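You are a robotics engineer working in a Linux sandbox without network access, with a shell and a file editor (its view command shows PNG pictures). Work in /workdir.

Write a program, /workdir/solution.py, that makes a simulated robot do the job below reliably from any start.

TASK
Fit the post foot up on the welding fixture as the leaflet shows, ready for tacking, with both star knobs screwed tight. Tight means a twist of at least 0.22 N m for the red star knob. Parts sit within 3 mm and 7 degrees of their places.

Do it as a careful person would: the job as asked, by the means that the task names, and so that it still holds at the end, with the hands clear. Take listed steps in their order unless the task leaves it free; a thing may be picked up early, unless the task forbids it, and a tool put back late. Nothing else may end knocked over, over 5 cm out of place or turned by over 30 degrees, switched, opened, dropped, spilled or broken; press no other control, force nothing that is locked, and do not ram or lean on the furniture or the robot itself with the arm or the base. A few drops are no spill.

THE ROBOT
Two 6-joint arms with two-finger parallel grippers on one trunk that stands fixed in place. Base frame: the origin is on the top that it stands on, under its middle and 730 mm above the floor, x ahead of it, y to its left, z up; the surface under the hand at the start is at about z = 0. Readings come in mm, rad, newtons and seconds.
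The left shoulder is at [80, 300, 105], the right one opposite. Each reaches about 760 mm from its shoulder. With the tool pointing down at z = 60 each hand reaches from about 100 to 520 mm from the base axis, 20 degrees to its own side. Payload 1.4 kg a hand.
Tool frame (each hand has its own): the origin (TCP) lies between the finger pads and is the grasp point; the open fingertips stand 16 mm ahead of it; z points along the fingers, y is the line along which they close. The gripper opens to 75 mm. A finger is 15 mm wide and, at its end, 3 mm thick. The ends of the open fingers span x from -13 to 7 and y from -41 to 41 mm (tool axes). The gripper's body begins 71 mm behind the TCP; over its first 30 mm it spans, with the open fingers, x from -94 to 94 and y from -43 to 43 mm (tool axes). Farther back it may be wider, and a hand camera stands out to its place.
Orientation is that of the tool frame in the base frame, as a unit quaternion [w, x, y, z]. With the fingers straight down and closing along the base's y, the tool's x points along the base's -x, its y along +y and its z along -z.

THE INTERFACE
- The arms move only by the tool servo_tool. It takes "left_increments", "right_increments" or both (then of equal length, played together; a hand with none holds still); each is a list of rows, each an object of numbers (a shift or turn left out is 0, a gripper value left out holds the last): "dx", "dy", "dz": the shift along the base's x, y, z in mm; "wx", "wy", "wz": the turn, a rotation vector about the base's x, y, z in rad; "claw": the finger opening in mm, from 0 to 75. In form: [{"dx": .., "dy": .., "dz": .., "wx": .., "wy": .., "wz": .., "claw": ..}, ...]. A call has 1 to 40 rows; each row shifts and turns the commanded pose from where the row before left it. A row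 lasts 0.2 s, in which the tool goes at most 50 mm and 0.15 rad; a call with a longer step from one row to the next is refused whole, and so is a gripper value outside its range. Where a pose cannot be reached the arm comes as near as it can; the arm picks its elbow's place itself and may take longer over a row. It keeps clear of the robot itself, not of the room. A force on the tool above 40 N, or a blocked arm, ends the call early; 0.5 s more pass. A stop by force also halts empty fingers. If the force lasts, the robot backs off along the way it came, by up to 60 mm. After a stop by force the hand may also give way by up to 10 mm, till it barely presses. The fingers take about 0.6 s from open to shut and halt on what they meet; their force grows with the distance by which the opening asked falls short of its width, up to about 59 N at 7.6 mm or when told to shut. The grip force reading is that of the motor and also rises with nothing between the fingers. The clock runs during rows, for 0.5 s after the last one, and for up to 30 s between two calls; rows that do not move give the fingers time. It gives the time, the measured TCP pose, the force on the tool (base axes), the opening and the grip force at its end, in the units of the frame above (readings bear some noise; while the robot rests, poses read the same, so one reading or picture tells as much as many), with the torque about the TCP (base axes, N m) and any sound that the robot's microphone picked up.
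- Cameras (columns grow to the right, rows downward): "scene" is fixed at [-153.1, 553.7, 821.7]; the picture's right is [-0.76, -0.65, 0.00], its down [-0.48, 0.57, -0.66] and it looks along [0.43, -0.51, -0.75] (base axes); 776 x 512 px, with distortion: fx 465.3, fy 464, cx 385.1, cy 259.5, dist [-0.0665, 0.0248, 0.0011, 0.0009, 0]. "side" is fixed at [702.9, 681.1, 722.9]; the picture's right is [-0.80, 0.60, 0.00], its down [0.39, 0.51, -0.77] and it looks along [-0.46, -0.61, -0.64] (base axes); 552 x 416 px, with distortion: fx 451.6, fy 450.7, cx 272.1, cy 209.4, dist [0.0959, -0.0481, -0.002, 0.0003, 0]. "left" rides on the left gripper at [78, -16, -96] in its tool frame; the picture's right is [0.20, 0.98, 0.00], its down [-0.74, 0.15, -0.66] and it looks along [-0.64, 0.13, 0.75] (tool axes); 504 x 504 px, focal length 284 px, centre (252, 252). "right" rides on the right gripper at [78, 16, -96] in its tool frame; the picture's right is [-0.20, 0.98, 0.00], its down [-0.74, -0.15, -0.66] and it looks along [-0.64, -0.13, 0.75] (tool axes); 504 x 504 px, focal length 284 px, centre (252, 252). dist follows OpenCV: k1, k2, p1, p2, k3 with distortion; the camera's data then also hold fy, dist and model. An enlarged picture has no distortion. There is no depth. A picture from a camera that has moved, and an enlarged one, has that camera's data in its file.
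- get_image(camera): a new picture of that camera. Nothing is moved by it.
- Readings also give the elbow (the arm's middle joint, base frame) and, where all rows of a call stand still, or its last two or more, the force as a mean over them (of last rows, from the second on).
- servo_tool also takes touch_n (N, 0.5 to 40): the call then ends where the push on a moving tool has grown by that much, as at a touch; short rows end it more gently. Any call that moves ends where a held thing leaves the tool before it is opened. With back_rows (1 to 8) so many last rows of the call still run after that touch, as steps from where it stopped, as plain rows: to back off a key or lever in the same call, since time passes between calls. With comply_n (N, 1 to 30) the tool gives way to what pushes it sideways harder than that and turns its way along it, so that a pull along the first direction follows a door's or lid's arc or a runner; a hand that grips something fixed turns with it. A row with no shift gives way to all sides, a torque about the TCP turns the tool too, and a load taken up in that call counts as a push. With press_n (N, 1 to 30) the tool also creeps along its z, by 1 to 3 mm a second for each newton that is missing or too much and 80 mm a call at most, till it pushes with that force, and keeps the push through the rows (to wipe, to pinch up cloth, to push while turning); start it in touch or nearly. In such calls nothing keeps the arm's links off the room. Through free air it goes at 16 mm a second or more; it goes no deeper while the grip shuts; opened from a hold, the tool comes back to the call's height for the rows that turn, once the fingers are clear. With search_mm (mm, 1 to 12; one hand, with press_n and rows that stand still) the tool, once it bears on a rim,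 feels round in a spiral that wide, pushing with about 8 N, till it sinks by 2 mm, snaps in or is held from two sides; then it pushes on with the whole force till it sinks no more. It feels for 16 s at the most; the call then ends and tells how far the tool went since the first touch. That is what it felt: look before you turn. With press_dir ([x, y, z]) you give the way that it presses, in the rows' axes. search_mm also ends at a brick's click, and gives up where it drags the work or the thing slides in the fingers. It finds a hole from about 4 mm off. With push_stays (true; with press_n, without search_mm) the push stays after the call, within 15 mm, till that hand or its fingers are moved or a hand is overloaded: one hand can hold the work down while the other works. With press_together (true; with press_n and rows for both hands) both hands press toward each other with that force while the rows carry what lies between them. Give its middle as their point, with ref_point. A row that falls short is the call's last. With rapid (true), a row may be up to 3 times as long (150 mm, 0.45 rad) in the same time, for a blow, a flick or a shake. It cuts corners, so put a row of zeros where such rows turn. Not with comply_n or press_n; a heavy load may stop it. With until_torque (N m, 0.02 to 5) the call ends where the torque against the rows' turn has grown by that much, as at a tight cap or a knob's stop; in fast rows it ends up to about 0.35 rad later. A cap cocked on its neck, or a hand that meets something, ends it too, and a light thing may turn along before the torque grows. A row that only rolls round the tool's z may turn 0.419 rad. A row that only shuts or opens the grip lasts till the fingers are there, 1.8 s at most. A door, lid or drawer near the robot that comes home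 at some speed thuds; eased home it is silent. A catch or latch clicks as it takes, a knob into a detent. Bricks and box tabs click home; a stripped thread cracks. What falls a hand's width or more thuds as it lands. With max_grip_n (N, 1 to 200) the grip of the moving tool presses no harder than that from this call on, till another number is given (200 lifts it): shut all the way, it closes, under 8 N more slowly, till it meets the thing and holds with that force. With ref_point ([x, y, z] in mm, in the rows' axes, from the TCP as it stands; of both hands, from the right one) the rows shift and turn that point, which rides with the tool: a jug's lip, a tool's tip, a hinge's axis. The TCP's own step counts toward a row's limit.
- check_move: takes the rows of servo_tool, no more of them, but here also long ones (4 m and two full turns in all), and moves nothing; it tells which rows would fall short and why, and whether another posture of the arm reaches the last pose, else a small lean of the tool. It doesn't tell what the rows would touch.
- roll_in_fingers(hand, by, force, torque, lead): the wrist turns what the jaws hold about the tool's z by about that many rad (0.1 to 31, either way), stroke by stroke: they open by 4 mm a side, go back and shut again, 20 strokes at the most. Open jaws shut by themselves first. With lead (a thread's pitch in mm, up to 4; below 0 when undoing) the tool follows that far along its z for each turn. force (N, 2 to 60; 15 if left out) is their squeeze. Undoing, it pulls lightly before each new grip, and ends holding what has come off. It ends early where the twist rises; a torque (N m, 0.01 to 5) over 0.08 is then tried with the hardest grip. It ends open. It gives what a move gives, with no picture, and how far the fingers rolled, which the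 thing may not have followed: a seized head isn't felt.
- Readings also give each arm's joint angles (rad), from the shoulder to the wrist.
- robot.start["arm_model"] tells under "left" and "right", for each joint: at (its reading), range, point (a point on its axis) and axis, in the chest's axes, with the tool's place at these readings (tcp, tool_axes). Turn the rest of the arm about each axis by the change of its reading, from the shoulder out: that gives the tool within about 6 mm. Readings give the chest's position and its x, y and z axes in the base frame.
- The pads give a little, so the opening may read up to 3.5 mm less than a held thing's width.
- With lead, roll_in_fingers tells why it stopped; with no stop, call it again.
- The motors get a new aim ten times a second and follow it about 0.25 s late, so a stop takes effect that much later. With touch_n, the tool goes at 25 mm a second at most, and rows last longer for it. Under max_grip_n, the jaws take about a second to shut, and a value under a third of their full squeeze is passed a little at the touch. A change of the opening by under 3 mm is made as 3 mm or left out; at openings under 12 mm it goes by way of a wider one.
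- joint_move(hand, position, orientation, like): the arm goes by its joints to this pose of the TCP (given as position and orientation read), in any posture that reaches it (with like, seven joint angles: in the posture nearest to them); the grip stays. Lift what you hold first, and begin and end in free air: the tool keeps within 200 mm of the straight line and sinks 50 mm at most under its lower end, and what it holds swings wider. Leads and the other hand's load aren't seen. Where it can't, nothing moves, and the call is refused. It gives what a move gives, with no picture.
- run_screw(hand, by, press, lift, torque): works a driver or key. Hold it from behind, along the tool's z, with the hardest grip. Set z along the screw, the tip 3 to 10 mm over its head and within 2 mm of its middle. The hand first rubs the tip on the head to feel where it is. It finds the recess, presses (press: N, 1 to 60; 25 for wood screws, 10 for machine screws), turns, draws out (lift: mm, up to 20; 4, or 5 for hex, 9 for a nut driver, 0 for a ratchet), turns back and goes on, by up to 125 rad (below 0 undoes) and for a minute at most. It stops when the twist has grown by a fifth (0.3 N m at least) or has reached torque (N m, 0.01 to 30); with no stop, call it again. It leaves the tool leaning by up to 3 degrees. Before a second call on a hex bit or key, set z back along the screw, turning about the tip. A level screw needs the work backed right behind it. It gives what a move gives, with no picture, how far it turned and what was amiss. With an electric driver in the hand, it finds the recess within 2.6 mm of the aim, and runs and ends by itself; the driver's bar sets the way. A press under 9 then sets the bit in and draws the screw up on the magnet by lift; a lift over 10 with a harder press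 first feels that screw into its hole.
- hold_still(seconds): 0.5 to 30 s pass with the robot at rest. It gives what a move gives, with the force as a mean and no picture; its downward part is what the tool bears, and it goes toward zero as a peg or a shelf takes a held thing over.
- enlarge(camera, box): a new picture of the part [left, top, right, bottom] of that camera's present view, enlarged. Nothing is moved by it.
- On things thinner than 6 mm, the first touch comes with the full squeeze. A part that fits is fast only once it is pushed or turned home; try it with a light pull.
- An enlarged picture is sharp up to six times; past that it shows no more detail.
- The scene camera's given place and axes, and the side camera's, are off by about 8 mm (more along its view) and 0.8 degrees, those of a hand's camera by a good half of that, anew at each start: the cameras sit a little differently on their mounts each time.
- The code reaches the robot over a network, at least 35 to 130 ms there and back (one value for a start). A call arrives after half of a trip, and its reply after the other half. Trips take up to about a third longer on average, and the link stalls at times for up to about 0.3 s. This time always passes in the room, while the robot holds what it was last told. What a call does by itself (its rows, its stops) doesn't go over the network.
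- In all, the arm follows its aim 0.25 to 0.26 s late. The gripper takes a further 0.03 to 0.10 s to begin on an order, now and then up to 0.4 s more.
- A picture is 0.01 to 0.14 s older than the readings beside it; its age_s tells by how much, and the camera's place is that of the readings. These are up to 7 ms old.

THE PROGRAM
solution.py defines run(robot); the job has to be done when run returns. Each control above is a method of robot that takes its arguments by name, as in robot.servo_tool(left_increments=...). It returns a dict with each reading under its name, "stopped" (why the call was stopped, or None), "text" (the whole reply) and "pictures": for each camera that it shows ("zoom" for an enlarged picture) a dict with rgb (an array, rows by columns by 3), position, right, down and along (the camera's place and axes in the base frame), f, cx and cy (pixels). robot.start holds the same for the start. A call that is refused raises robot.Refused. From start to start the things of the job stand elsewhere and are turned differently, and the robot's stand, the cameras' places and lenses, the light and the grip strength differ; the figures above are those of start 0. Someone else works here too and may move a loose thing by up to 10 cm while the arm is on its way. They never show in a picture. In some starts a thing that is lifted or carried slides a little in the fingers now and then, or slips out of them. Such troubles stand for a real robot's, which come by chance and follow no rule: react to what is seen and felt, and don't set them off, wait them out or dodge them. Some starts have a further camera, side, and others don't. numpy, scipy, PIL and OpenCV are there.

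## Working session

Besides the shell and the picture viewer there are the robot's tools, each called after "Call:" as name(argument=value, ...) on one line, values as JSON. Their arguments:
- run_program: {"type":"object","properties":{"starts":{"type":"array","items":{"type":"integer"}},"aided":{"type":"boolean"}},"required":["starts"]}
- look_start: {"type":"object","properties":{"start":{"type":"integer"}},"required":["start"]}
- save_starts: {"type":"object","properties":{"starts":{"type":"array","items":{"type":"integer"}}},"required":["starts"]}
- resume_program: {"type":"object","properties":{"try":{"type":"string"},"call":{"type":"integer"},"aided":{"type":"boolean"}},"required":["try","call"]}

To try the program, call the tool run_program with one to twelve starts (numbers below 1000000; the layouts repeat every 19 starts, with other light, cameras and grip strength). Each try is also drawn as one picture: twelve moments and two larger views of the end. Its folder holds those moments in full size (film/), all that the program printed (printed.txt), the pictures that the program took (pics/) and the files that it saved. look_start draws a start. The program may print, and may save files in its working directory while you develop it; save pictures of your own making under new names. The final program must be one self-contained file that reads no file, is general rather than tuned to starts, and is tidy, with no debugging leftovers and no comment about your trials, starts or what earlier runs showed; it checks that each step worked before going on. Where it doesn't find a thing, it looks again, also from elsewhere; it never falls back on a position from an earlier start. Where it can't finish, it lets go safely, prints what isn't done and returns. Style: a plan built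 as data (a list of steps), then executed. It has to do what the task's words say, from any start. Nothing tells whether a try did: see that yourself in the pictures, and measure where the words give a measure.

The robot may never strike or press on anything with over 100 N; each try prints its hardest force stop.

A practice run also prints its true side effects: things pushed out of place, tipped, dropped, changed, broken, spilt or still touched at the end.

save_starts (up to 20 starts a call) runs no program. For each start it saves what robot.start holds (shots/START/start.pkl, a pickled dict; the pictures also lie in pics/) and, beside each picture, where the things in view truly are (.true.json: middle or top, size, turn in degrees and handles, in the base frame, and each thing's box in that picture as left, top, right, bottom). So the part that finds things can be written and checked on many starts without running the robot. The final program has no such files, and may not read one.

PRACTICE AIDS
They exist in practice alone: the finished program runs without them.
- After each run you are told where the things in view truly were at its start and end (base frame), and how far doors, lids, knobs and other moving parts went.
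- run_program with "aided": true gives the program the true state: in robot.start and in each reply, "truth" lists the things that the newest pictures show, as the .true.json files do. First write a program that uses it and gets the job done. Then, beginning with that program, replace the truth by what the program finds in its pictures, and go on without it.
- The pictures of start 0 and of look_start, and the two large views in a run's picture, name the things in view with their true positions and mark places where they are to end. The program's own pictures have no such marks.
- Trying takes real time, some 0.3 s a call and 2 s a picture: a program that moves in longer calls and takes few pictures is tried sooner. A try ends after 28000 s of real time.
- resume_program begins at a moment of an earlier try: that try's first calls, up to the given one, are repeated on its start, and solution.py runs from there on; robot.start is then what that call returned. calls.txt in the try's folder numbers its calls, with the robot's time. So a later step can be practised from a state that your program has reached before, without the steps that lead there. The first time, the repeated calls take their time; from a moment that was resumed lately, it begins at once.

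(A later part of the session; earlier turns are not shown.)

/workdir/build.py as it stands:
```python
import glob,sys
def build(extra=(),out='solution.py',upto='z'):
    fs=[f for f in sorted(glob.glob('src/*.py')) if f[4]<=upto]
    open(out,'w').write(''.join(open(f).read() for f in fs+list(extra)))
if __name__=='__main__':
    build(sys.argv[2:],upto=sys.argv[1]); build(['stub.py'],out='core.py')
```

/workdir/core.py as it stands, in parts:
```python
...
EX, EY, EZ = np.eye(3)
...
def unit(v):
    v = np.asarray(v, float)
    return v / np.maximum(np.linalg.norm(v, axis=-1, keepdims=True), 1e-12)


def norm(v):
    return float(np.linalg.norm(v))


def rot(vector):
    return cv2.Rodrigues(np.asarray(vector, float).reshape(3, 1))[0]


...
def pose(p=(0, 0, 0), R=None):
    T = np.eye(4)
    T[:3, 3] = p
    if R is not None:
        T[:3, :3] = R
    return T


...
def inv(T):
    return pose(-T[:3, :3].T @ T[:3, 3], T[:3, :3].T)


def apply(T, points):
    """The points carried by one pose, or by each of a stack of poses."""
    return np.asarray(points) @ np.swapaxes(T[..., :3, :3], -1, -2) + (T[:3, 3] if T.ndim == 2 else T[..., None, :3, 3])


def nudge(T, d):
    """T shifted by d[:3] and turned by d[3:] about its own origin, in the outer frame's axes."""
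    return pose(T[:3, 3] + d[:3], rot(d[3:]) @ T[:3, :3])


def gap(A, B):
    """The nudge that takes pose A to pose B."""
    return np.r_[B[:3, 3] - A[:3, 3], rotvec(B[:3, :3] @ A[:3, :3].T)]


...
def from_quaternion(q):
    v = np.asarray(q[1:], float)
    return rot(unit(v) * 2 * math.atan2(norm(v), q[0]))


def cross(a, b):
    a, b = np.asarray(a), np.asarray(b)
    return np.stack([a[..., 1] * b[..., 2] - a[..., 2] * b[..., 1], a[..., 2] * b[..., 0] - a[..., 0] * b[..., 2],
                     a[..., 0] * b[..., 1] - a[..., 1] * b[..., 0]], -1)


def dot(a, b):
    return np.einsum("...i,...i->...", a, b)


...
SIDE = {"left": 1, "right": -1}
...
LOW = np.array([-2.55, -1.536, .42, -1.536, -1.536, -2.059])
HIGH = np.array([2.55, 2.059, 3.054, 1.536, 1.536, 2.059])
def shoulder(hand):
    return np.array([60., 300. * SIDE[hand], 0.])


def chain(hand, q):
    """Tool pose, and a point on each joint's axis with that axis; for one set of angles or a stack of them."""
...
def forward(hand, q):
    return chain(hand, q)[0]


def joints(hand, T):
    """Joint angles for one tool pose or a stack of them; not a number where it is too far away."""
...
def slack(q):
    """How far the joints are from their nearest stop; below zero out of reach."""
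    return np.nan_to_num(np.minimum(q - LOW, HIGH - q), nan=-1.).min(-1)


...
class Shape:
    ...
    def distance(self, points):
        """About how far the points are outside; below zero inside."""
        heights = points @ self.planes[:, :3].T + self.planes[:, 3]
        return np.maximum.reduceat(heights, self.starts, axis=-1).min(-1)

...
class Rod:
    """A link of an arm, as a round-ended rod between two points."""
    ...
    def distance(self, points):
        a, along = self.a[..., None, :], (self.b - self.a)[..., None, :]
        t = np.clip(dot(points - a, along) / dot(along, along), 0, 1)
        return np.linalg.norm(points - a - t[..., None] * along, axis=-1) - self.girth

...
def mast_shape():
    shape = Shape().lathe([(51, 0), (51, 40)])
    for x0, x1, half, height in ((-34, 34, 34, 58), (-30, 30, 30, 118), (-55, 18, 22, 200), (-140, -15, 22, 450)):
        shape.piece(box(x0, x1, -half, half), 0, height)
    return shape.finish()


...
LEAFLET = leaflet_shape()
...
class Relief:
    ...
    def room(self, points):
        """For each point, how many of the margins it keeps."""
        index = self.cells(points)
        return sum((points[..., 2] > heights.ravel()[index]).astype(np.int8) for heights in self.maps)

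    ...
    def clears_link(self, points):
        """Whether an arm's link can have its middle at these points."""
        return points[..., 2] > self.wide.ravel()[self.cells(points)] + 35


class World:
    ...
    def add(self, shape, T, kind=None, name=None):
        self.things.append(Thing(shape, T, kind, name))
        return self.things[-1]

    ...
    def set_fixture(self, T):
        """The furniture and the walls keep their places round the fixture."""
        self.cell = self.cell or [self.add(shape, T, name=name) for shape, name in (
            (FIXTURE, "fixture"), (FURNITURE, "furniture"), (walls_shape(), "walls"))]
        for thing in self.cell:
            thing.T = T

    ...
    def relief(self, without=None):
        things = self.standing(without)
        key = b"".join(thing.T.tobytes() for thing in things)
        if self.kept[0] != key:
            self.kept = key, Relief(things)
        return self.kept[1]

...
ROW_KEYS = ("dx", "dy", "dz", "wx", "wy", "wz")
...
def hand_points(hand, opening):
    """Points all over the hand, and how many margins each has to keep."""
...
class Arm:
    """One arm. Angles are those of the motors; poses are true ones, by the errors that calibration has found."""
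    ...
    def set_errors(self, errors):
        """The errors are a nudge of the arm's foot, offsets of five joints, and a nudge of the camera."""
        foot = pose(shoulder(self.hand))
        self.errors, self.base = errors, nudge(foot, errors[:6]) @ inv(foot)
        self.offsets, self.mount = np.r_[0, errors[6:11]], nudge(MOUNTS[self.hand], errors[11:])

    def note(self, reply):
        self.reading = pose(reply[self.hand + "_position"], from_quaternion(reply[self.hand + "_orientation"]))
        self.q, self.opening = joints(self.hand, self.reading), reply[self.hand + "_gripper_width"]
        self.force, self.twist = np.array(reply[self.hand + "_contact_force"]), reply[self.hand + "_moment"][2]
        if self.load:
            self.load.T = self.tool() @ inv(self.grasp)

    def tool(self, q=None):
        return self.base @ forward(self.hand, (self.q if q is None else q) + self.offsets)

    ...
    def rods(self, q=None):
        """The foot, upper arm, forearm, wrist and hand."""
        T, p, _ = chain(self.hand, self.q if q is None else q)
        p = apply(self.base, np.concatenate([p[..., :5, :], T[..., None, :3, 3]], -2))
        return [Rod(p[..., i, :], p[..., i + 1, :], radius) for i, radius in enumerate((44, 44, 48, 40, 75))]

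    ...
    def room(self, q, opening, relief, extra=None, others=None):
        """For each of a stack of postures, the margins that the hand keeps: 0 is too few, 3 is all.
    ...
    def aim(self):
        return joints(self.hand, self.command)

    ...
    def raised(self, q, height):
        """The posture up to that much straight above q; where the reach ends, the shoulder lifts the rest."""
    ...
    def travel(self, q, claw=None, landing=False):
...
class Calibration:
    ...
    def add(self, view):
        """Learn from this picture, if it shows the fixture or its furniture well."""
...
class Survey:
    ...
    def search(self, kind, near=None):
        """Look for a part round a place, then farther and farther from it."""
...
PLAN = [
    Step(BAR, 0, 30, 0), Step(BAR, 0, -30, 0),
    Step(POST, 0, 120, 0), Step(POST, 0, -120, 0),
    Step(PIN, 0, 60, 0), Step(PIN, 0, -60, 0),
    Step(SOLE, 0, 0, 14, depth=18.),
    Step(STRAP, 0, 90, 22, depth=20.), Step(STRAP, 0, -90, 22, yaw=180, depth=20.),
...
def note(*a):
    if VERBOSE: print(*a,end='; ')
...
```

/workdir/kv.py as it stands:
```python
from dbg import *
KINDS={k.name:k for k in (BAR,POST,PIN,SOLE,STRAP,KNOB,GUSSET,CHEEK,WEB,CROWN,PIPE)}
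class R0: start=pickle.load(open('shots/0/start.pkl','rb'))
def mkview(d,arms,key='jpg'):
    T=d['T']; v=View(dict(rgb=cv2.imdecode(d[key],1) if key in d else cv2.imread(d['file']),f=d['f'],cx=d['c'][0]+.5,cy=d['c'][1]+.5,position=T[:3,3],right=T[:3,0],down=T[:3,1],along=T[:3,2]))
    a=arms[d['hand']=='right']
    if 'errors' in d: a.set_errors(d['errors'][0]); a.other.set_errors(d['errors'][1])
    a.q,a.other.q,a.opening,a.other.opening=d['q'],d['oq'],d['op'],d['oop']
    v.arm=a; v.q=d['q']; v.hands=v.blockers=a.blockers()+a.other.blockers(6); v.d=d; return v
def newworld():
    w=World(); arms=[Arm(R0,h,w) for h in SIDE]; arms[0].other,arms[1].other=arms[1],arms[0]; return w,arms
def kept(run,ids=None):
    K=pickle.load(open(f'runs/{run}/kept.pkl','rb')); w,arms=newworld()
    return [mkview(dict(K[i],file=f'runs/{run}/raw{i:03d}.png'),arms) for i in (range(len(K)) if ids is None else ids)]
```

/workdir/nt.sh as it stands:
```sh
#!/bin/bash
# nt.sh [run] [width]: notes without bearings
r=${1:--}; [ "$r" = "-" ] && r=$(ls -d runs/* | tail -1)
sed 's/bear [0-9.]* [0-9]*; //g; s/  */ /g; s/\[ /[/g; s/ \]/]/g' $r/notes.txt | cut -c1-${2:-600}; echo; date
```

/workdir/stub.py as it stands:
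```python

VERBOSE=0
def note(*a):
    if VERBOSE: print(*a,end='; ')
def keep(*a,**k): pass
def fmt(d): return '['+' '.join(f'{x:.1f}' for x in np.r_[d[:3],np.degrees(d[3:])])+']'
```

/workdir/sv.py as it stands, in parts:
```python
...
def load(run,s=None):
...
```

```bash
cd /workdir && cat > r2.py <<'E'
from kv import *
def state(run,at=19,call=None):
    L=pickle.load(open(f'runs/{run}/log.pkl','rb')); C=pickle.load(open(f'runs/{run}/ckpt.pkl','rb')); n,S=C[at]
    w,arms=newworld(); w.set_fixture(S['F']); w.unseen=S['unseen']
    r=[r for _,k,r in L[:(call or n)+1] if 'left_position' in r][-1]
    for a,(e,c,rest) in zip(arms,S['arms']): a.set_errors(e); a.command=c; a.rest=rest; a.note(r)
    for nm,T,d,s in S['things']:
        t=w.add(LEAFLET,T,name=nm) if nm=='leaflet' else w.add(KINDS[nm].shape,T,KINDS[nm]); t.depth=d; t.step=None if s is None else PLAN[s]
    return w,arms,L
def why(a,q,opening,extra=None):
    w=a.world; relief=w.relief(); P,needed=hand_points(a.hand,round(opening))
    if extra is not None: P,needed=np.r_[P,extra],np.r_[needed,np.ones(len(extra),int)]
    pl=apply(a.tool(q),P); kept=relief.room(pl); rods=a.rods(q)
    links=np.concatenate([np.linspace(r.a,r.b,5)[1:] for r in rods[1:4]])
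    bad=kept<needed
    print('  bad',bad.sum(),pl[bad][:3].round(),'near',[round(r.distance(pl[::5]).min()) for r in rods[:2]+a.other.rods(a.other.aim)],'links',relief.clears_link(links).astype(int))
if __name__=='__main__':
  for s,h,nm in ((1,0,'rest bar'),(3,0,'sole plate'),(5,1,'locating pin')):
    w,arms,L=state(f'034_start{s}'); a=arms[h]
    t=min([t for t in w.things if t.name==nm],key=lambda t:norm(t.middle-a.tool()[:3,3])); t.holder=a; a.load=t; a.grasp=inv(t.T)@a.tool()
    print(s,a.tool()[:3,3].round(),a.tool()[:3,2].round(2),a.aim.round(2),a.opening,'other',a.other.aim.round(2))
    for up in (0,25,50,85,130,190):
        q=a.raised(a.aim,up); print(up,q.round(2),a.tool(q)[:3,3].round(),end=''); why(a,q,a.opening,apply(inv(a.grasp),t.shape.corners))
E
python3 r2.py
```

```text
1 [151. 344.  50.] [-0.01 -0.01 -1.  ] [ 0.64 -0.51  2.47  1.18 -0.01 -0.44] 15.6 other [-0.14 -0.42  1.89  1.33 -0.52 -0.7 ]
0 [ 0.64 -0.51  2.47  1.18 -0.01 -0.44] [152. 345.  55.]  bad 0 [] near [8, 15, 511, 506, 535, 576, 464] links [1 1 1 1 1 1 1 1 1 1 1 1]
25 [ 0.64 -0.52  2.37  1.28 -0.01 -0.44] [152. 345.  80.]  bad 0 [] near [4, 16, 514, 506, 528, 569, 463] links [1 1 1 1 1 1 1 1 1 1 1 1]
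50 [ 0.64 -0.52  2.27  1.38 -0.01 -0.44] [152. 345. 105.]  bad 0 [] near [2, 3, 518, 506, 521, 562, 463] links [1 1 1 1 1 1 1 1 1 1 1 1]
85 [ 0.64 -0.5   2.12  1.51 -0.01 -0.44] [152. 345. 140.]  bad 0 [] near [4, 4, 526, 506, 513, 554, 465] links [1 1 1 1 1 1 1 1 1 1 1 1]
130 [ 0.64 -0.94  2.21  1.44 -0.01 -0.44] [139. 336. 152.]  bad 0 [] near [0, 0, 487, 470, 483, 543, 447] links [1 1 1 1 1 1 1 1 1 1 1 1]
190 [ 0.64 -1.47  2.28  1.37 -0.01 -0.44] [124. 324. 167.]  bad 0 [] near [4, 4, 461, 453, 469, 549, 441] links [1 1 1 1 1 1 1 1 1 1 1 1]
3 [360. -67.  42.] [-0.01 -0.17 -0.98] [-0.92  0.9   0.83  1.23  0.11  0.66] 49.8 other [-0.14 -0.42  1.89  1.33 -1.05  1.92]
0 [-0.92  0.9   0.83  1.23  0.11  0.66] [361. -67.  42.]  bad 0 [] near [317, 171, 249, 249, 252, 214, 25] links [1 1 1 1 1 1 1 1 1 1 1 1]
25 [-0.92  0.88  0.76  1.29  0.11  0.66] [361. -68.  67.]  bad 0 [] near [318, 161, 251, 251, 238, 206, 9] links [1 1 1 1 1 1 1 1 1 1 1 1]
50 [-0.92  0.83  0.76  1.29  0.11  0.66] [362. -69.  90.]  bad 0 [] near [318, 161, 256, 256, 228, 203, -1] links [1 1 1 1 1 1 1 1 1 1 1 1]
85 [-0.92  0.72  0.83  1.23  0.11  0.66] [362. -70. 124.]  bad 0 [] near [317, 171, 260, 260, 222, 206, 2] links [1 1 1 1 1 1 1 1 1 1 1 1]
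130 [-0.92  0.62  0.83  1.23  0.11  0.66] [359. -67. 167.]  bad 0 [] near [317, 171, 266, 266, 220, 194, -4] links [1 1 1 1 1 1 1 1 1 1 1 1]
190 [-0.92  0.49  0.83  1.23  0.11  0.66] [351. -57. 223.]  bad 0 [] near [317, 171, 284, 283, 207, 186, -20] links [1 1 1 1 1 1 1 1 1 1 1 1]
5 [77. 91. 61.] [-0.   -0.02 -1.  ] [ 1.64  0.47  1.43  1.15  0.   -1.39] 8.6 other [ 0.14 -0.42  1.89  1.32  1.05 -1.92]
0 [ 1.64  0.47  1.43  1.15  0.   -1.39] [77. 93. 67.]  bad 0 [] near [284, 187, 127, 117, 133, 242, 135] links [1 1 1 1 1 1 0 1 1 1 1 1]
25 [ 1.64  0.46  1.34  1.25  0.   -1.39] [77. 93. 92.]  bad 0 [] near [287, 182, 134, 115, 124, 234, 118] links [1 1 1 1 1 1 0 1 1 1 1 1]
50 [ 1.64  0.47  1.23  1.35  0.   -1.39] [ 77.  93. 117.]  bad 0 [] near [293, 176, 144, 113, 118, 228, 103] links [1 1 1 1 1 1 0 1 1 1 1 1]
85 [ 1.64  0.5   1.04  1.51  0.   -1.39] [ 77.  93. 152.]  bad 0 [] near [304, 169, 159, 111, 116, 219, 86] links [1 1 1 1 1 1 0 1 1 1 1 1]
130 [ 1.64  0.31  1.16  1.42  0.   -1.39] [ 77.  82. 192.]  bad 2 [[-16.  24. 263.]
 [-17.  26. 382.]] near [297, 173, 173, 136, 143, 243, 97] links [1 1 1 1 1 1 1 0 0 0 1 1]
190 [ 1.64  0.11  1.24  1.34  0.   -1.39] [ 78.  62. 244.]  bad 18 [[-11.  12. 303.]
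 [-19.  22. 307.]
 [-11.  17. 290.]] near [292, 177, 201, 170, 167, 256, 124] links [1 1 1 1 1 1 1 1 1 1 1 1]
```

```bash
cd /workdir && for s in 2 11 15; do echo "== $s"; ./nt.sh runs/034_start$s 330 | grep -n -B3 -A6 -m1 "TROUBLE" ; done; python3 - <<'E'
from r2 import *
for s in (2,11,15):
    L=pickle.load(open(f'runs/034_start{s}/log.pkl','rb')); c=0
    for i,(n,k,r) in enumerate(L):
        t=r.get('text','')
        if 'out of reach' in t or r.get('stopped') and 'torque' not in r['stopped']:
            c+=1
            if c<4: print(s,i,[(a,len(b)) if isinstance(b,list) else (a,b) for a,b in k.items()],r['left_position'],r['right_position'],np.delete(r['left_joint angles'],2).round(2),np.delete(r['right_joint angles'],2).round(2),[l for l in t.split('\n') if 'reach' in l or 'row' in l])
    print(c)
E
```

```text
== 2
18-seat locating pin left 0.7; narrow/wide 0.49 0.51; load 0.49 294 [0.4 0.2 -0.6 0.2 -0.0 -0.0]; #27; #28; dip [0. 0.] [-0.4 0.5 -8.5] -8.5; down 0.2 [-1.1 1.2 -1.9]; sits 0.69 528 [-0.3 0.3 0.2 0.0 0.3 -0.0]; #29; #30; 
19-@5 call 213 t 749 cpu 65; 
20-pick locating pin left 4.9; seen 0.84 390 [-0.4 -0.6 -0.0 0.0 0.0 -0.0]; #31; SHORT []; 
21:TROUBLE the left arm was stopped: it fell short of its aim; patch 33 [193. 245. 9.] pin 0.69; found locating pin [191. 239. 24.] 1.0; 
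22-pick locating pin left 4.9; 
23-TROUBLE the left arm has no clear path; patch 46 [196. 245. 9.] pin 0.72; found locating pin [191. 239. 24.] 1.0; 
24-pick locating pin left 5.4; seen 0.73 567 [0.3 -0.1 0.0 0.0 0.0 0.0]; #32; grip -1.1 [-0.4 -0.9 -0.7 0.2 0.0 -0.1]; 
25-seat locating pin left 2.6; 
26-TROUBLE a pose is out of reach; 
27-seat locating pin left 2.6; 
== 11
6-seat rest bar left 1.1; narrow/wide 0.43 0.53; load 0.43 447 [-0.0 0.0 -2.3 0.3 -0.5 -0.8]; #7; #8; dip [0. 0.] [-2.6 3.7 -1.5] -2.4; dip [0. 0.] [1.1 -1.1 -3.8] -3.4; dip [0. 0.] [1.2 -0.2 -8.3] -8.3; down -2.4 [-1. 3.1 -2.9]; sits 0.64 573 [0.9 -0.3 -0.9 -0.5 0.3 -0.0]; #9; #10; 
7-@1 call 142 t 548 cpu 49; 
8-pick rest bar right 1.5; seen 0.7 697 [-3.0 2.1 -0.5 -2.4 -1.0 -1.0]; #11; SHORT []; 
9:TROUBLE the right arm was stopped: it fell short of its aim; patch 288 [116. 136. 9.] bar 0.69; closer rests rest bar [116. 136. 9.] 0.85 0.86; found rest bar [116. 141. 7.] 1.0; #12; #13; 
10-pick rest bar right 1.5; seen 0.7 454 [-3.1 2.4 -0.3 -2.5 -2.0 -1.4]; #14; SHORT []; 
11-TROUBLE the right arm was stopped: it fell short of its aim; patch 290 [116. 135. 9.] bar 0.69; closer rests rest bar [116. 135. 9.] 0.55 0.52; closer tumbles rest bar [116. 135. 9.] 0.85 0.85; found rest bar [116. 141. 7.] 1.0; #15; #16; 
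12-pick rest bar right 1.8; seen 0.7 657 [-4.3 3.4 -1.0 -0.9 -0.4 -0.2]; #17; SHORT []; 
13-TROUBLE the right arm was stopped: it fell short of its aim; patch 292 [117. 135. 9.] bar 0.73; found rest bar [114. 139. 14.] 1.0; 
14-pick rest bar right 1.7; seen 0.71 751 [0.0 2.0 -0.0 0.0 -0.0 -0.9]; #18; SHORT []; 
15-TROUBLE the right arm was stopped: it fell short of its aim; patch 271 [116. 138. 9.] bar 0.73; found rest bar [113. 138. 14.] 1.0; 
== 15
5-pick rest bar left 1.5; seen 0.7 642 [0.4 2.6 0.0 0.0 -0.0 0.1]; #6; grip -0.3 [0.4 -0.7 0.3 0.1 0.1 0.1]; 
6-seat rest bar left 0.2; narrow/wide 0.46 0.47; load 0.46 514 [-0.5 0.2 -0.3 -0.0 -0.4 0.0]; #7; #8; dip [0. 0.] [-2. 1.5 -1.9] -1.4; dip [0. 0.] [0.5 -0.1 -8.4] -8.4; down -0.8 [-0.3 1.2 -2.9]; sits 0.68 719 [0.4 0.1 -0.9 0.3 -0.4 -0.0]; #9; #10; 
7-@1 call 148 t 580 cpu 84; 
8:TROUBLE there is no way to move the rest bar; patch 140 [263. 223. 9.] bar 0.56; closer rests rest bar [263. 223. 9.] 0.87 0.78; found rest bar [271. 211. 9.] 1.0; #11; #12; 
9-TROUBLE there is no way to move the rest bar; patch 149 [267. 225. 9.] bar 0.53; closer rests rest bar [267. 225. 9.] 0.84 0.82; found rest bar [270. 215. 13.] 1.0; #13; #14; 
10-pick rest bar left 5.7; seen 0.69 546 [0.6 -0.8 0.0 0.0 -0.0 0.0]; #15; grip -0.3 [-0.1 -5.0 -1.4 -24.0 -0.2 0.1]; 
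11-seat rest bar left 0.3; narrow/wide 0.46 0.48; load 0.46 475 [-0.5 -0.1 -0.6 -0.5 -2.2 -1.4]; #16; #17; dip [0. 0.] [-3.1 -0.7 0.8] 0.8; dip [0. 0.] [-1.2 0.8 0.6] 0.6; dip [0. 0.] [1.1 0.6 0.5] 0.5; dip [0. -0.25] [0.1 -0.7 -1.] -1.0; dip [0. 0.25] [0.8 0.9 0.4] 0.4; dip [-0.25 0.] [-0.1 -0.7 -7.] -7.0; down 1.6 [-1.1 -0.3 -1.5
12-@2 call 194 t 724 cpu 98; 
13-pick heel post left 16.9; seen 0.08 68 [-4.6 -7.9 0.0 0.0 -0.0 3.4]; #20; 
14-TROUBLE the heel post is not where it was; patch 69 [412. 159. 9.] post 0.64; found heel post [411. 159. 10.] -0.0; 
2 217 [('left_increments', 21)] [186.1, 239.9, 78.6] [288.5, -376.6, 205.1] [ 1.5  -0.36  2.58  1.28  2.14 -1.02] [-0.14 -0.39  1.87  1.33  1.57 -1.57] ["left hand out of reach, approached as far as the arm can: row 2 (row 2: the arm would meet the robot's body; short by 7.0 mm and 0.0 rad)"]
2 309 [('right_increments', 40)] [290.0, 166.5, 320.4] [170.2, 76.7, 151.4] [-0.14 -0.41  1.88  1.31  0.54  1.92] [1.24 0.43 1.19 1.34 1.65 0.82] ['right hand out of reach, approached as far as the arm can: row 21 (row 21: the arm would meet the other arm; short by 9.0 mm and 0.052 rad)']
2 310 [('right_increments', 23)] [290.2, 166.6, 320.4] [170.7, 76.8, 150.9] [-0.14 -0.41  1.88  1.31  0.54  1.92] [1.24 0.42 1.2  1.33 1.65 0.81] ['right hand out of reach, approached as far as the arm can: row 3 (row 3: the arm would meet the other arm; short by 5.0 mm and 0.035 rad)']
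11
11 148 [('right_increments', 20)] [252.3, 323.6, 202.6] [110.3, 162.0, 41.2] [-0.14 -0.41  1.83  1.35  1.55  0.01] [ 1.47  0.74  1.13  1.07  1.44 -0.7 ] ['right hand out of reach, approached as far as the arm can: row 6 (row 6: the arm would meet the other arm; short by 4.0 mm and 0.017 rad)']
11 172 [('right_increments', 19)] [245.2, 324.5, 186.6] [110.7, 163.3, 41.4] [-0.14 -0.41  1.89  1.34  1.56  0.01] [ 1.5   0.75  1.12  1.08  1.5  -0.67] ['right hand out of reach, approached as far as the arm can: row 5 (row 5: the arm would meet the other arm; short by 5.0 mm and 0.017 rad)']
11 196 [('right_increments', 20)] [244.5, 324.4, 186.0] [110.9, 162.9, 45.7] [-0.14 -0.41  1.9   1.34  1.56  0.01] [ 1.48  0.72  1.14  1.06  1.45 -0.7 ] ['right hand out of reach, approached as far as the arm can: row 6 (row 6: the arm would meet the other arm; short by 5.0 mm and 0.017 rad)']
16
15 231 [('right_increments', 6)] [265.3, 243.5, 219.9] [301.3, 148.7, 96.2] [-0.14 -0.41  1.86  1.34  0.87 -0.71] [ 1.35  0.75  1.17  1.06  2.24 -1.81] ['right hand out of reach, approached as far as the arm can: row 1 (row 1: the arm would meet the other arm; short by 7.0 mm and 0.017 rad)']
15 232 [('right_increments', 40)] [265.3, 243.5, 219.8] [301.9, 149.8, 98.0] [-0.14 -0.41  1.86  1.34  0.87 -0.71] [ 1.35  0.75  1.16  1.06  2.24 -1.82] ['right hand out of reach, approached as far as the arm can: row 1 (row 1: the arm would meet the other arm; short by 16.0 mm and 0.017 rad)']
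15 233 [('right_increments', 40)] [265.2, 243.5, 219.8] [302.0, 149.9, 98.3] [-0.14 -0.41  1.86  1.34  0.87 -0.71] [ 1.35  0.75  1.16  1.06  2.24 -1.82] ['right hand out of reach, approached as far as the arm can: row 1 (row 1: the arm would meet the other arm; short by 20.0 mm and 0.035 rad)']
17
```

```bash
cd /workdir && cat > x12.py <<'E'

import pickle,time
def note(*a): pass
def rows_for(hand,qs,T):
    rows=[]
    for t in forward(hand,np.array(qs)):
        d=gap(T,t); d=np.r_[d[:3].round(1),d[3:].round(4)]; rows.append(dict(zip(ROW_KEYS,d.tolist()))); T=nudge(T,d)
    return rows
def run(robot):
    w=World(); arms=[Arm(robot,h,w) for h in SIDE]; arms[0].other,arms[1].other=arms[1],arms[0]
    for a in arms: a.travel(a.home,landing=True)
    rng=np.random.default_rng(int(abs(robot.start['left_position'][0]*1000+robot.start['right_position'][1]*77))); out=[]
    def rand(a,mode):
        while 1:
            q=rng.uniform(LOW+.1,HIGH-.1); q[0]=-SIDE[a.hand]*rng.uniform(-.6,2.0); T=forward(a.hand,q); p=T[:3,3]
            if not(25<p[2]<320 and T[2,2]<.1) : continue
            pts=chain(a.hand,q)[1]
            if pts[3,2]<70 or pts[4,2]<70: continue
            r=norm(p[:2]-shoulder(a.hand)[:2])
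            if mode=='own' and r<110 and q[0]*SIDE[a.hand]>-1: return q
            if mode=='mast' and norm(p[:2])<130: return q
            if mode=='foot' and norm(p[:2]-shoulder(a.other.hand)[:2])<170: return q
            if mode=='mid' and abs(p[1])<110 and 200<p[0]<400 and p[2]>100: return q
            if mode=='home':
                q=a.home+rng.uniform(-1,1,6)*[.9,.1,.1,.2,.9,1.8]
                if slack(q)>.05: return q
    for i in range(260):
        a=arms[i%2]; b=a.other; mode=['own','mast','foot','foot','mid','mid'][i//2%6]
        qb=rand(b,'mid' if mode=='mid' else 'home') if mode in('mid','foot') else b.aim
        qa=rand(a,mode); s=np.r_[np.zeros(6),np.linspace(0,1,35)[1:]**.6]; sb=np.r_[np.linspace(0,1,7)[1:],np.ones(34)]
        QA=a.aim+np.outer(s,qa-a.aim); QB=b.aim+np.outer(sb,qb-b.aim)
        try: r=robot.check_move(**{a.hand+'_increments':rows_for(a.hand,QA,a.command),b.hand+'_increments':rows_for(b.hand,QB,b.command)})
        except robot.Refused as e: r={'text':'REFUSED '+str(e)}
        out.append((mode,a.hand,QA,QB,r['text']))
    pickle.dump(out,open('checks.pkl','wb'))
E
python3 build.py k x12.py
```

```text
(no output)
```

Call:
run_program(starts=[0,1], aided=true)

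```text
start 0: the program ran to its end; ended at 42 s after 262 calls; force stops 0; side effects: none; picture: runs/035_start0/film.png
truly, at the start (base frame, mm): slotted sole plate middle [420.0, -320.0, 18.0], turned -90.0 degrees; crown plate middle [420.0, -460.0, 17.0], turned -90.0 degrees; socket pipe middle [402.0, -62.0, 43.0], turned -85.0 degrees; rest bar middle [190.0, 440.0, 14.0], turned -87.0 degrees; locating pin middle [576.0, 173.0, 24.0], turned -176.0 degrees; heel post middle [397.0, 32.0, 21.0], turned 91.0 degrees; clamp strap middle [485.0, 299.0, 6.0], turned -63.0 degrees; gusset plate middle [272.0, -479.0, 31.0], turned -90.0 degrees; cheek plate middle [272.0, -330.0, 40.0], turned -90.0 degrees; web plate middle [272.0, -408.0, 36.0], turned -90.0 degrees; rest bar middle [99.0, 24.0, 14.0], turned 115.0 degrees; locating pin middle [150.0, 321.0, 24.0], turned 100.0 degrees; heel post middle [364.0, 427.0, 21.0], turned 104.0 degrees; clamp strap middle [163.0, 111.0, 6.0], turned -154.0 degrees; gusset plate middle [328.0, -479.0, 31.0], turned -90.0 degrees; cheek plate middle [328.0, -330.0, 40.0], turned -90.0 degrees
truly, at the end (base frame, mm): slotted sole plate middle [420.0, -320.0, 18.0], turned -90.0 degrees; crown plate middle [420.0, -460.0, 17.0], turned -90.0 degrees; socket pipe middle [402.0, -62.0, 43.0], turned -85.0 degrees; rest bar middle [190.0, 440.0, 14.0], turned -87.0 degrees; locating pin middle [576.0, 173.0, 24.0], turned -176.0 degrees; clamp strap middle [485.0, 299.0, 6.0], turned -63.0 degrees; gusset plate middle [272.0, -479.0, 31.0], turned -90.0 degrees; cheek plate middle [272.0, -330.0, 40.0], turned -90.0 degrees; web plate middle [272.0, -408.0, 36.0], turned -90.0 degrees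; rest bar middle [99.0, 24.0, 14.0], turned 115.0 degrees; locating pin middle [150.0, 321.0, 24.0], turned 100.0 degrees; heel post middle [364.0, 427.0, 21.0], turned 104.0 degrees; clamp strap middle [163.0, 111.0, 6.0], turned -154.0 degrees; gusset plate middle [328.0, -479.0, 31.0], turned -90.0 degrees; cheek plate middle [328.0, -330.0, 40.0], turned -90.0 degrees; web plate middle [328.0, -408.0, 36.0], turned -90.0 degrees

start 1: the program ran to its end; ended at 34 s after 262 calls; force stops 0; side effects: none; picture: runs/035_start1/film.png
truly, at the start (base frame, mm): slotted sole plate middle [420.0, -320.0, 18.0], turned -90.0 degrees; crown plate middle [420.0, -460.0, 17.0], turned -90.0 degrees; socket pipe middle [449.0, -160.0, 43.0], turned -118.0 degrees; rest bar middle [147.0, 328.0, 14.0], turned 152.0 degrees; locating pin middle [181.0, -4.0, 24.0], turned -81.0 degrees; heel post middle [531.0, 271.0, 21.0], turned 177.0 degrees; clamp strap middle [427.0, 91.0, 8.0], turned 62.0 degrees; gusset plate middle [272.0, -479.0, 31.0], turned -90.0 degrees; cheek plate middle [272.0, -330.0, 40.0], turned -90.0 degrees; web plate middle [272.0, -408.0, 36.0], turned -90.0 degrees; rest bar middle [140.0, 105.0, 14.0], turned 32.0 degrees; locating pin middle [333.0, 117.0, 24.0], turned 31.0 degrees; heel post middle [478.0, 97.0, 21.0], turned 153.0 degrees; clamp strap middle [446.0, -45.0, 6.0], turned 114.0 degrees; gusset plate middle [328.0, -479.0, 31.0], turned -90.0 degrees; cheek plate middle [328.0, -330.0, 40.0], turned -90.0 degrees
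truly, at the end (base frame, mm): slotted sole plate middle [420.0, -320.0, 18.0], turned -90.0 degrees; crown plate middle [420.0, -460.0, 17.0], turned -90.0 degrees; socket pipe middle [449.0, -160.0, 43.0], turned -118.0 degrees; rest bar middle [147.0, 328.0, 14.0], turned 152.0 degrees; locating pin middle [181.0, -4.0, 24.0], turned -81.0 degrees; heel post middle [531.0, 271.0, 21.0], turned 177.0 degrees; clamp strap middle [427.0, 91.0, 8.0], turned 62.0 degrees; gusset plate middle [272.0, -479.0, 31.0], turned -90.0 degrees; cheek plate middle [272.0, -330.0, 40.0], turned -90.0 degrees; web plate middle [272.0, -408.0, 36.0], turned -90.0 degrees; heel post middle [478.0, 97.0, 21.0], turned 153.0 degrees; clamp strap middle [446.0, -45.0, 6.0], turned 114.0 degrees; gusset plate middle [328.0, -479.0, 31.0], turned -90.0 degrees; cheek plate middle [328.0, -330.0, 40.0], turned -90.0 degrees; web plate middle [328.0, -408.0, 36.0], turned -90.0 degrees; red star knob middle [545.0, 180.0, 12.0], turned -178.0 degrees
```

```bash
cd /workdir; python3 - <<'E'
import pickle,re,collections
D=pickle.load(open('runs/035_start0/checks.pkl','rb'))+pickle.load(open('runs/035_start1/checks.pkl','rb'))
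for d in D[:12:2]: print(d[0],d[1],d[4][:420],'\n')
C=collections.Counter()
for d in D:
    m=re.search(r'row (\d+): ([^;]*)',d[4]); C[(d[0],m and m.group(2)[:60])]+=1
for k in sorted(C,key=str): print(k,C[k])
E
```

```text
own left every row is in reach 

mast left every row is in reach 

foot left left hand would fall short: row 20, 21, 22, 23, 24, 25, 26, 27, 28, 29, 30, 31, 32, 33, 34, 35, 36, 37, 38, 39, 40 (row 20: the arm would meet the other arm; short by 26.0 mm and 0.035 rad; no clear posture reaches the last pose from here) 

foot left every row is in reach 

mid left left hand would fall short: row 15, 16, 17, 18, 19, 20, 21, 22, 23, 24, 25, 26, 27, 28, 29, 30, 31, 32, 33, 34, 35, 36, 37, 38, 39, 40 (row 15: the arm would meet the other arm; short by 12.0 mm and 0.122 rad; no clear posture reaches the last pose from here; it does with the tool turned by [-0.035, 0.244, -0.07] rad about the base axes) 

mid left left hand would fall short: row 14, 15, 16, 17, 18, 19, 20, 21, 22, 23, 24, 25, 26, 27, 28, 29, 30, 31, 32, 33, 34, 35, 36, 37, 38, 39, 40 (row 14: the arm would meet the other arm; short by 17.0 mm and 0.052 rad; another posture of the arm reaches the last pose) 

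('foot', "the arm would meet the robot's body") 19
('foot', 'the arm would meet the other arm') 106
('foot', None) 51
('mast', "the arm would meet the robot's body") 38
('mast', None) 50
('mid', 'the arm would meet the other arm') 55
('mid', None) 113
('own', "the arm would meet the robot's body") 69
('own', None) 19
```

```bash
cd /workdir && cat > c1.py <<'E'
from core import *
import pickle,re
from scipy.optimize import least_squares
np.set_printoptions(linewidth=200,suppress=True)
D=pickle.load(open('runs/035_start0/checks.pkl','rb'))+pickle.load(open('runs/035_start1/checks.pkl','rb'))
O={'left':'right','right':'left'}
B=[];FREE=[]
for mode,h,QA,QB,t in D:
    m=re.search(r'row (\d+): ([^;]*); short by ([\d.]+) mm and ([\d.]+)',t)
    if not m: FREE+=[(h,QA[i],QB[i]) for i in (39,36,30,24)]; continue
    k=int(m.group(1))-1
    if k<7: continue
    T=forward(h,QA); s=np.r_[0,np.cumsum(np.linalg.norm(np.diff(T[:,:3,3],axis=0),axis=1))]; a=np.r_[0,np.cumsum([norm(gap(x,y)[3:]) for x,y in zip(T,T[1:])])]
    s=s+a*150; back=float(m.group(3))+150*float(m.group(4)); kk=np.interp(s[k]-back,s[5:],np.arange(5,40))
    q=np.array([np.interp(kk,np.arange(40),QA[:,j]) for j in range(6)])
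    B.append((h,q,QB[-1],'other' in m.group(2),mode,k-kk))
def segd(a,b,c,d):
    t=np.linspace(0,1,21)[:,None]; P=a[...,None,:]+t*(b-a)[...,None,:]; u=(d-c)[...,None,:]
    w=np.clip(dot(P-c[...,None,:],u)/(dot(u,u)+1e-9),0,1); return np.linalg.norm(P-c[...,None,:]-w[...,None]*u,axis=-1).min(-1)
def geo(S):
    out=[]
    for side in (0,1):
        R=[chain(s[0] if side==0 else O[s[0]],s[1+side]) for s in S]; out.append((np.array([r[0] for r in R]),np.array([r[1] for r in R])))
    return out
def segs(T,p):
    tp=lambda v: T[:,:3,:3]@np.array(v,float)+T[:,:3,3]
    return dict(base=(p[:,0],p[:,0]+[0,0,105]),up=(p[:,1],p[:,2]),fore=(p[:,2],p[:,3]),wr=(p[:,3],p[:,4]),hand=(p[:,4],tp((-44,0,-70))),fing=(tp((-22,0,-70)),tp((0,0,0))),cam=(tp((78,0,-96)),tp((78,0,-97))))
if __name__=='__main__':
  S=[b for b in B if b[3]]; (Ta,pa),(Tb,pb)=geo(S); A,Bb=segs(Ta,pa),segs(Tb,pb)
  M={(i,j):segd(*A[i],*Bb[j]) for i in A for j in Bb}; keys=list(M); X=np.array([M[k] for k in keys]).T
  best=X.argmin(1)
  for n,k in enumerate(keys):
    if (best==n).any(): print(k,np.sort(X[best==n,n]).round())
  S=[b for b in B if not b[3]]; (Ta,pa),(Tb,pb)=geo(S); A=segs(Ta,pa); z=np.zeros((len(S),3))
  body=dict(base=A['base'],up=A['up'],mast=(z,z+[0,0,600]),obase=segs(Tb,pb)['base'])
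  M={(i,j):segd(*A[i],*body[j]) for i in A for j in body if not(j in('base','up') and i in('base','up','fore'))}; keys=list(M); X=np.array([M[k] for k in keys]).T; best=X.argmin(1)
  print()
  for n,k in enumerate(keys):
    if (best==n).any(): print(k,np.sort(X[best==n,n]).round())
E
python3 c1.py
```

```text
('fore', 'up') [122.]
('fore', 'fing') [69.]
('wr', 'up') [69. 76. 86.]
('wr', 'fore') [ 76. 139.]
('wr', 'wr') [153.]
('wr', 'hand') [ 91.  99. 107. 109. 109. 111. 123. 129. 165.]
('wr', 'fing') [ 61.  69.  75.  75.  78.  78.  78.  80.  89.  90.  90. 105.]
('hand', 'base') [107.]
('hand', 'up') [ 93.  96. 104. 115. 116. 118. 118. 119. 125. 129. 161.]
('hand', 'fore') [103. 119.]
('hand', 'wr') [104. 164.]
('hand', 'hand') [ 30.  69. 102. 111. 121. 121. 123. 126. 131. 140. 141.]
('hand', 'fing') [ 34.  34.  53.  64.  68.  69.  76.  80.  81.  84.  89.  91.  92.  96. 135. 147.]
('hand', 'cam') [ 49.  57.  63.  66.  71.  97. 101. 107. 121.]
('fing', 'base') [80. 92.]
('fing', 'up') [55. 57. 58. 59. 59. 61. 62. 65. 67. 68. 70. 72. 78. 78. 78. 79. 82. 83. 90. 91. 92. 96. 99. 99.]
('fing', 'fore') [111.]
('fing', 'hand') [ 14.  39.  42.  48.  68.  76.  80.  96. 100. 100. 117. 130.]
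('fing', 'fing') [ 11.  20.  26.  33.  38.  39.  41.  42.  44.  57.  74.  84. 118.]
('fing', 'cam') [ 7. 52. 55. 56. 66. 67. 77. 82.]
('cam', 'base') [72.]
('cam', 'up') [57. 67. 73. 77. 84.]
('cam', 'hand') [16. 85. 86. 93.]
('cam', 'fing') [17. 41. 70. 77. 83. 92. 92.]
('cam', 'cam') [35. 40. 87.]

('fore', 'mast') [ 15.  20.  21.  24.  25.  32.  32.  46.  49.  51.  54.  55.  76. 117. 135.]
('wr', 'mast') [ 9. 16. 38. 45.]
('hand', 'mast') [ 9. 20. 32. 43. 74. 78. 81. 86. 90.]
('fing', 'base') [64. 89.]
('fing', 'up') [ 81.  86.  89.  95.  95.  97.  97.  97. 101. 102. 106. 117.]
('fing', 'mast') [ 2.  4.  5.  9. 15. 23. 27. 29. 31. 36. 43. 44. 53. 55. 65. 73. 86. 92.]
('fing', 'obase') [106. 142.]
('cam', 'up') [35. 37. 38. 38. 39. 39. 40. 41. 41. 41. 42. 42. 45. 46. 47. 50. 50. 51. 51. 51. 52. 53. 53. 55. 55. 56. 56. 56. 57. 57. 58. 58. 59. 60. 60. 61. 63. 64. 65. 66. 67. 68. 69. 69. 69. 69. 73. 73. 74.
 75. 78. 85. 87. 90. 91. 94. 96.]
('cam', 'mast') [14. 43. 43. 47. 72. 87.]
('cam', 'obase') [90.]
```

```bash
cd /workdir && cat > c2.py <<'E'
from c1 import *
def feats(S):
    (Ta,pa),(Tb,pb)=geo(S); A,Bb=segs(Ta,pa),segs(Tb,pb); F={}
    PA=np.array([apply(T,hand_points(s[0],75)[0]) for T,s in zip(Ta,S)]); PB=np.array([apply(T,hand_points(O[s[0]],75)[0]) for T,s in zip(Tb,S)])
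    for j in ('base','up','fore','wr'):
        F['hand-'+j]=np.minimum(Rod(*Bb[j],0).distance(PA).min(1),Rod(*A[j],0).distance(PB).min(1))
    F['hand-hand']=np.array([np.linalg.norm(a[::2,None]-b[::2],axis=2).min() for a,b in zip(PA,PB)])
    F['link-link']=np.min([segd(*A[i],*Bb[j]) for i in('up','fore','wr') for j in ('base','up','fore','wr')],0)
    G={}
    for j in ('base','up'): G['own-'+j]=Rod(*A[j],0).distance(PA).min(1)
    G['obase']=Rod(*Bb['base'],0).distance(PA).min(1)
    m=mast_shape(); G['mast-hand']=m.distance(PA).min(1)
    G['mast-link']=np.min([m.distance(np.linspace(*A[j],12,axis=1)).min(1) for j in('up','fore','wr')],0)
    return F,G
def show(F,off):
    keys=list(F); X=np.array([F[k] for k in keys]).T; best=(X-off).argmin(1)
    for n,k in enumerate(keys): print(k,np.sort(X[best==n,n]).round().astype(int))
if __name__=='__main__':
    F,_=feats([b for b in B if b[3]]); show(F,[44,44,40,40,0,80]); print()
    _,G=feats([b for b in B if not b[3]]); show(G,[44,44,44,0,40]); print('free')
    F,G=feats(FREE)
    for k,v in {**F,**G}.items(): print(k,np.sort(v)[:14].round().astype(int))
E
python3 c2.py
```

```text
hand-base [36 41]
hand-up [32 33 34 34 34 35 35 36 36 37 37 38 38 38 39 40 40 41 41 42 42 42 43 43 43 44 44 45 46 47 47 48 49 49 49 49 50 50 50 54 56 57 58 58 58 59 61 66 78 79 99]
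hand-fore [ 26  41  41  49  54  55  60  60 107]
hand-wr [ 31  32  33  33  34  35  36  36  36  37  38  38  39  40  40  40  40  41  42  42  42  42  42  43  43  44  47  48  48  48  49  49  51  54  56  59  66  68  74  77  92 103]
hand-hand [ 2  3  3  3  3  3  3  3  3  4  4  4  4  4  4  5  5  5  5  5  5  6  6  6  6  7  7  7  7  8  8  8 10 10 11 13 15 17 20 22 22 22 24 26 27 27 28 31 31 34 40 42 52 54]
link-link [69 72 76]

own-base [47 50]
own-up [28 28 28 28 29 29 29 29 29 29 29 29 29 30 30 30 30 31 32 32 33 33 34 34 34 34 34 35 35 35 36 37 38 38 38 38 39 40 40 41 42 43 43 43 45 45 45 45 45 46 47 47 47 47 48 48 48 48 48 48 49 49 49 50 50 50
 51 64 64 75]
obase [48 85 87]
mast-hand [-21 -20 -20 -20 -20 -19 -19 -18 -17 -16 -15 -13 -12 -12 -12 -11 -11  -9  -9  -9  -9  -9  -8  -7  -7  -5  -4  -4  -3  -3  -1   0   2   7  51  58]
mast-link [-9 -6 11 13 13 18 19 19 20 21 23 25 36 44 57]
free
hand-base [47 72 75 79 81 89 89 91 91 93 95 97 99 99]
hand-up [35 37 54 56 57 58 58 58 61 62 62 63 70 70]
hand-fore [40 51 57 60 61 63 65 65 68 72 73 74 74 78]
hand-wr [43 51 51 52 52 53 53 54 54 54 55 58 59 59]
hand-hand [1 2 2 2 2 2 2 2 3 3 3 3 3 3]
link-link [114 120 132 138 142 143 145 148 149 154 154 155 156 156]
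own-base [43 50 50 56 57 59 64 65 65 68 70 72 72 72]
own-up [18 21 24 25 28 28 29 33 35 35 36 37 37 38]
obase [47 72 75 79 81 89 89 91 91 93 95 97 99 99]
mast-hand [-21 -16 -15 -15 -14 -14 -13 -12  -9  -9  -8  -8  -7  -6]
mast-link [-21 -16   2   2  13  18  20  26  32  35  41  49  52  52]
```

```bash
cd /workdir && cat > c3.py <<'E'
from c2 import *
EV=[]
for s in (2,11,15):
    L=pickle.load(open(f'runs/034_start{s}/log.pkl','rb')); c=0
    for i,(n,k,r) in enumerate(L):
        t=r.get('text','')
        if 'out of reach' in t:
            h='left' if 'left hand out' in t else 'right'; q=[joints(x,pose(r[x+'_position'],from_quaternion(r[x+'_orientation']))) for x in (h,O[h])]
            if not EV or np.abs(EV[-1][1]-q[0]).max()>.1: EV.append((h,*q,'other arm' in t,f'{s}:{i}',0))
def detail(b):
    (Ta,pa),(Tb,pb)=geo([b]); best=[]
    for h,T,sg,q in ((b[0],Ta[0],segs(Tb,pb),b[2]),(O[b[0]],Tb[0],segs(Ta,pa),b[1]))[:2 if b[3] else 0]+((b[0],Ta[0],segs(Ta,pa),b[1]),)*(not b[3]):
        P=hand_points(h,75)[0]
        for j in ('base','up','fore','wr')[:4 if b[3] else 2]:
            a,e=sg[j][0][0],sg[j][1][0]; d=Rod(a,e,0).distance(apply(T,P)); i=d.argmin(); p=apply(T,P[i]); u=unit(e-a); lat=rot(EZ*q[0])@EY
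            best.append((round(d[i]),j,P[i].round(),np.round([(p-a)@u,(p-a)@lat,(p-a)@cross(lat,u)])))
    return min(best,key=lambda x:x[0])
if __name__=='__main__':
  F,G=feats(EV)
  for i,b in enumerate(EV): print(b[4],b[3],detail(b),round(F['hand-hand'][i]),round(G['mast-hand'][i]),round(G['mast-link'][i]))
  F,G=feats(B)
  for i,b in enumerate(B):
    d=detail(b)
    if d[0]>52 and F['hand-hand'][i]>15 and G['mast-hand'][i]>10 and G['mast-link'][i]>60 and b[5]<1.5: print(b[3],d,round(F['hand-hand'][i]),round(b[5],1))
E
python3 c3.py
```

```text
2:217 False (39, 'up', array([-59., -60., -71.]), array([-17.,  15.,  31.])) 437 84 119
2:309 True (99, 'wr', array([ 6., 40., 14.]), array([ 96., -42., -87.])) 39 39 132
11:148 True (54, 'up', array([-98., -48., -57.]), array([  9., -50.,  20.])) 67 71 88
11:213 True (41, 'up', array([-98., -48., -57.]), array([ 26., -37.,  18.])) 63 82 89
11:232 True (80, 'up', array([-98., -48., -57.]), array([ 16., -73.,  32.])) 43 195 244
11:236 True (80, 'up', array([-98., -48., -57.]), array([ 17., -73.,  33.])) 43 53 99
11:238 True (80, 'up', array([-98., -48., -57.]), array([ 17., -73.,  33.])) 43 194 243
11:240 True (80, 'up', array([-98., -48., -57.]), array([ 17., -73.,  33.])) 43 53 99
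11:242 True (80, 'up', array([-98., -48., -57.]), array([ 17., -73.,  33.])) 43 194 244
15:231 True (98, 'wr', array([  6., -40.,  14.]), array([ 68., -62., -75.])) 52 92 95
False (64, 'up', array([  7.,  57., -43.]), array([  4., -36.,  54.])) 585 1.0
True (65, 'wr', array([-98., -48., -57.]), array([ 93., -18., -60.])) 24 1.0
True (58, 'up', array([ -88.,   32., -195.]), array([271., -57.,  -4.])) 67 1.1
True (78, 'up', array([ -88.,   32., -195.]), array([108.,  69., -36.])) 136 0.3
True (61, 'up', array([-12.,  60., -71.]), array([ 18., -60.,  11.])) 152 0.8
False (258, 'up', array([ -96.,   24., -195.]), array([212.,   7., 258.])) 213 1.0
True (56, 'up', array([-6., 37., 14.]), array([195.,  51.,  23.])) 167 0.8
True (59, 'up', array([ 6., 37., 14.]), array([10., 59.,  2.])) 108 0.4
True (93, 'wr', array([-59.,  60., -71.]), array([ 85., -57., -72.])) 34 1.2
True (63, 'wr', array([-8., 37., 12.]), array([ 93., -34., -49.])) 22 1.4
True (98, 'fore', array([ -22.,  -32., -195.]), array([16., 98.,  0.])) 107 1.0
False (263, 'up', array([ -96.,   24., -195.]), array([329.,  21., 254.])) 62 0.3
True (54, 'up', array([-6., 37., 14.]), array([-29., -46.,   3.])) 116 0.7
True (77, 'wr', array([ 85., -31., -87.]), array([121.,  57., -19.])) 39 0.4
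True (60, 'fore', array([ -6., -37.,  14.]), array([228.,   1., -60.])) 17 0.5
True (97, 'wr', array([-3., 40., 14.]), array([120.,  15., -84.])) 42 1.1
False (291, 'up', array([ -96.,    8., -195.]), array([266.,  46., 287.])) 85 0.3
True (60, 'fore', array([-90.,  60., -57.]), array([242.,  37., -48.])) 56 0.8
True (92, 'wr', array([  6., -40.,  14.]), array([110.,  27., -81.])) 59 0.7
True (55, 'fore', array([-27., -60., -71.]), array([265., -53.,  -4.])) 40 1.4
True (54, 'fore', array([-98., -48., -57.]), array([31., 54.,  6.])) 17 1.2
True (82, 'wr', array([  6., -37.,  14.]), array([ 54.,  43., -70.])) 20 1.0
True (59, 'fore', array([-98., -48., -57.]), array([267., -56., -11.])) 23 0.8
True (79, 'wr', array([-98., -48., -57.]), array([ 78.,  78., -16.])) 28 1.1
True (74, 'wr', array([ -96.,  -32., -116.]), array([107., -63., -20.])) 22 0.2
True (107, 'fore', array([-98., -60., -64.]), array([  83., -105.,   17.])) 171 0.8
True (58, 'up', array([-98.,  48., -57.]), array([ 37., -55., -19.])) 133 1.0
True (75, 'wr', array([ 101.,  -34., -106.]), array([121.,  26., -53.])) 22 1.1
True (66, 'wr', array([  6., -55., -38.]), array([120.,   9., -46.])) 31 0.3
False (271, 'up', array([ -22.,  -32., -195.]), array([219.,  10., 271.])) 77 0.5
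True (88, 'wr', array([-6., 37., 14.]), array([ 70., -36., -80.])) 27 1.2
False (64, 'up', array([  82.,   30., -123.]), array([-23.,  34.,  50.])) 338 1.1
True (100, 'wr', array([-98.,  60., -64.]), array([141., -36., -65.])) 31 0.4
True (68, 'wr', array([-31., -38., -15.]), array([34., 68., -6.])) 34 0.7
True (93, 'wr', array([ 101.,  -34., -106.]), array([107.,  38., -78.])) 31 0.9
True (103, 'wr', array([-90.,  60., -71.]), array([  95.,   13., -100.])) 65 1.3
True (57, 'up', array([-98., -60., -64.]), array([ 5., 45., 36.])) 108 0.8
True (56, 'wr', array([ -96.,   32., -116.]), array([ 92., -53.,   2.])) 17 0.3
True (92, 'fore', array([ -88.,  -32., -195.]), array([300.,  78., -10.])) 26 0.3
True (72, 'wr', array([-28., -38., -12.]), array([ 75.,  70., -13.])) 27 1.0
False (257, 'up', array([ -22.,  -32., -195.]), array([293.,  19., 255.])) 194 0.3
False (75, 'up', array([ -14.,  -32., -116.]), array([-38.,  34.,  55.])) 380 0.7
True (102, 'wr', array([ -96.,  -24., -195.]), array([117.,  55., -74.])) 40 0.7
True (74, 'wr', array([-98., -60., -64.]), array([109.,  65.,  -4.])) 45 0.2
True (95, 'wr', array([ 6., 40., 14.]), array([ 97., -29., -87.])) 54 1.1
True (92, 'wr', array([ 106.,    9., -106.]), array([ 93., -36., -83.])) 52 0.5
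True (54, 'wr', array([ -6., -40.,  14.]), array([ 74.,  38., -38.])) 15 0.2
```

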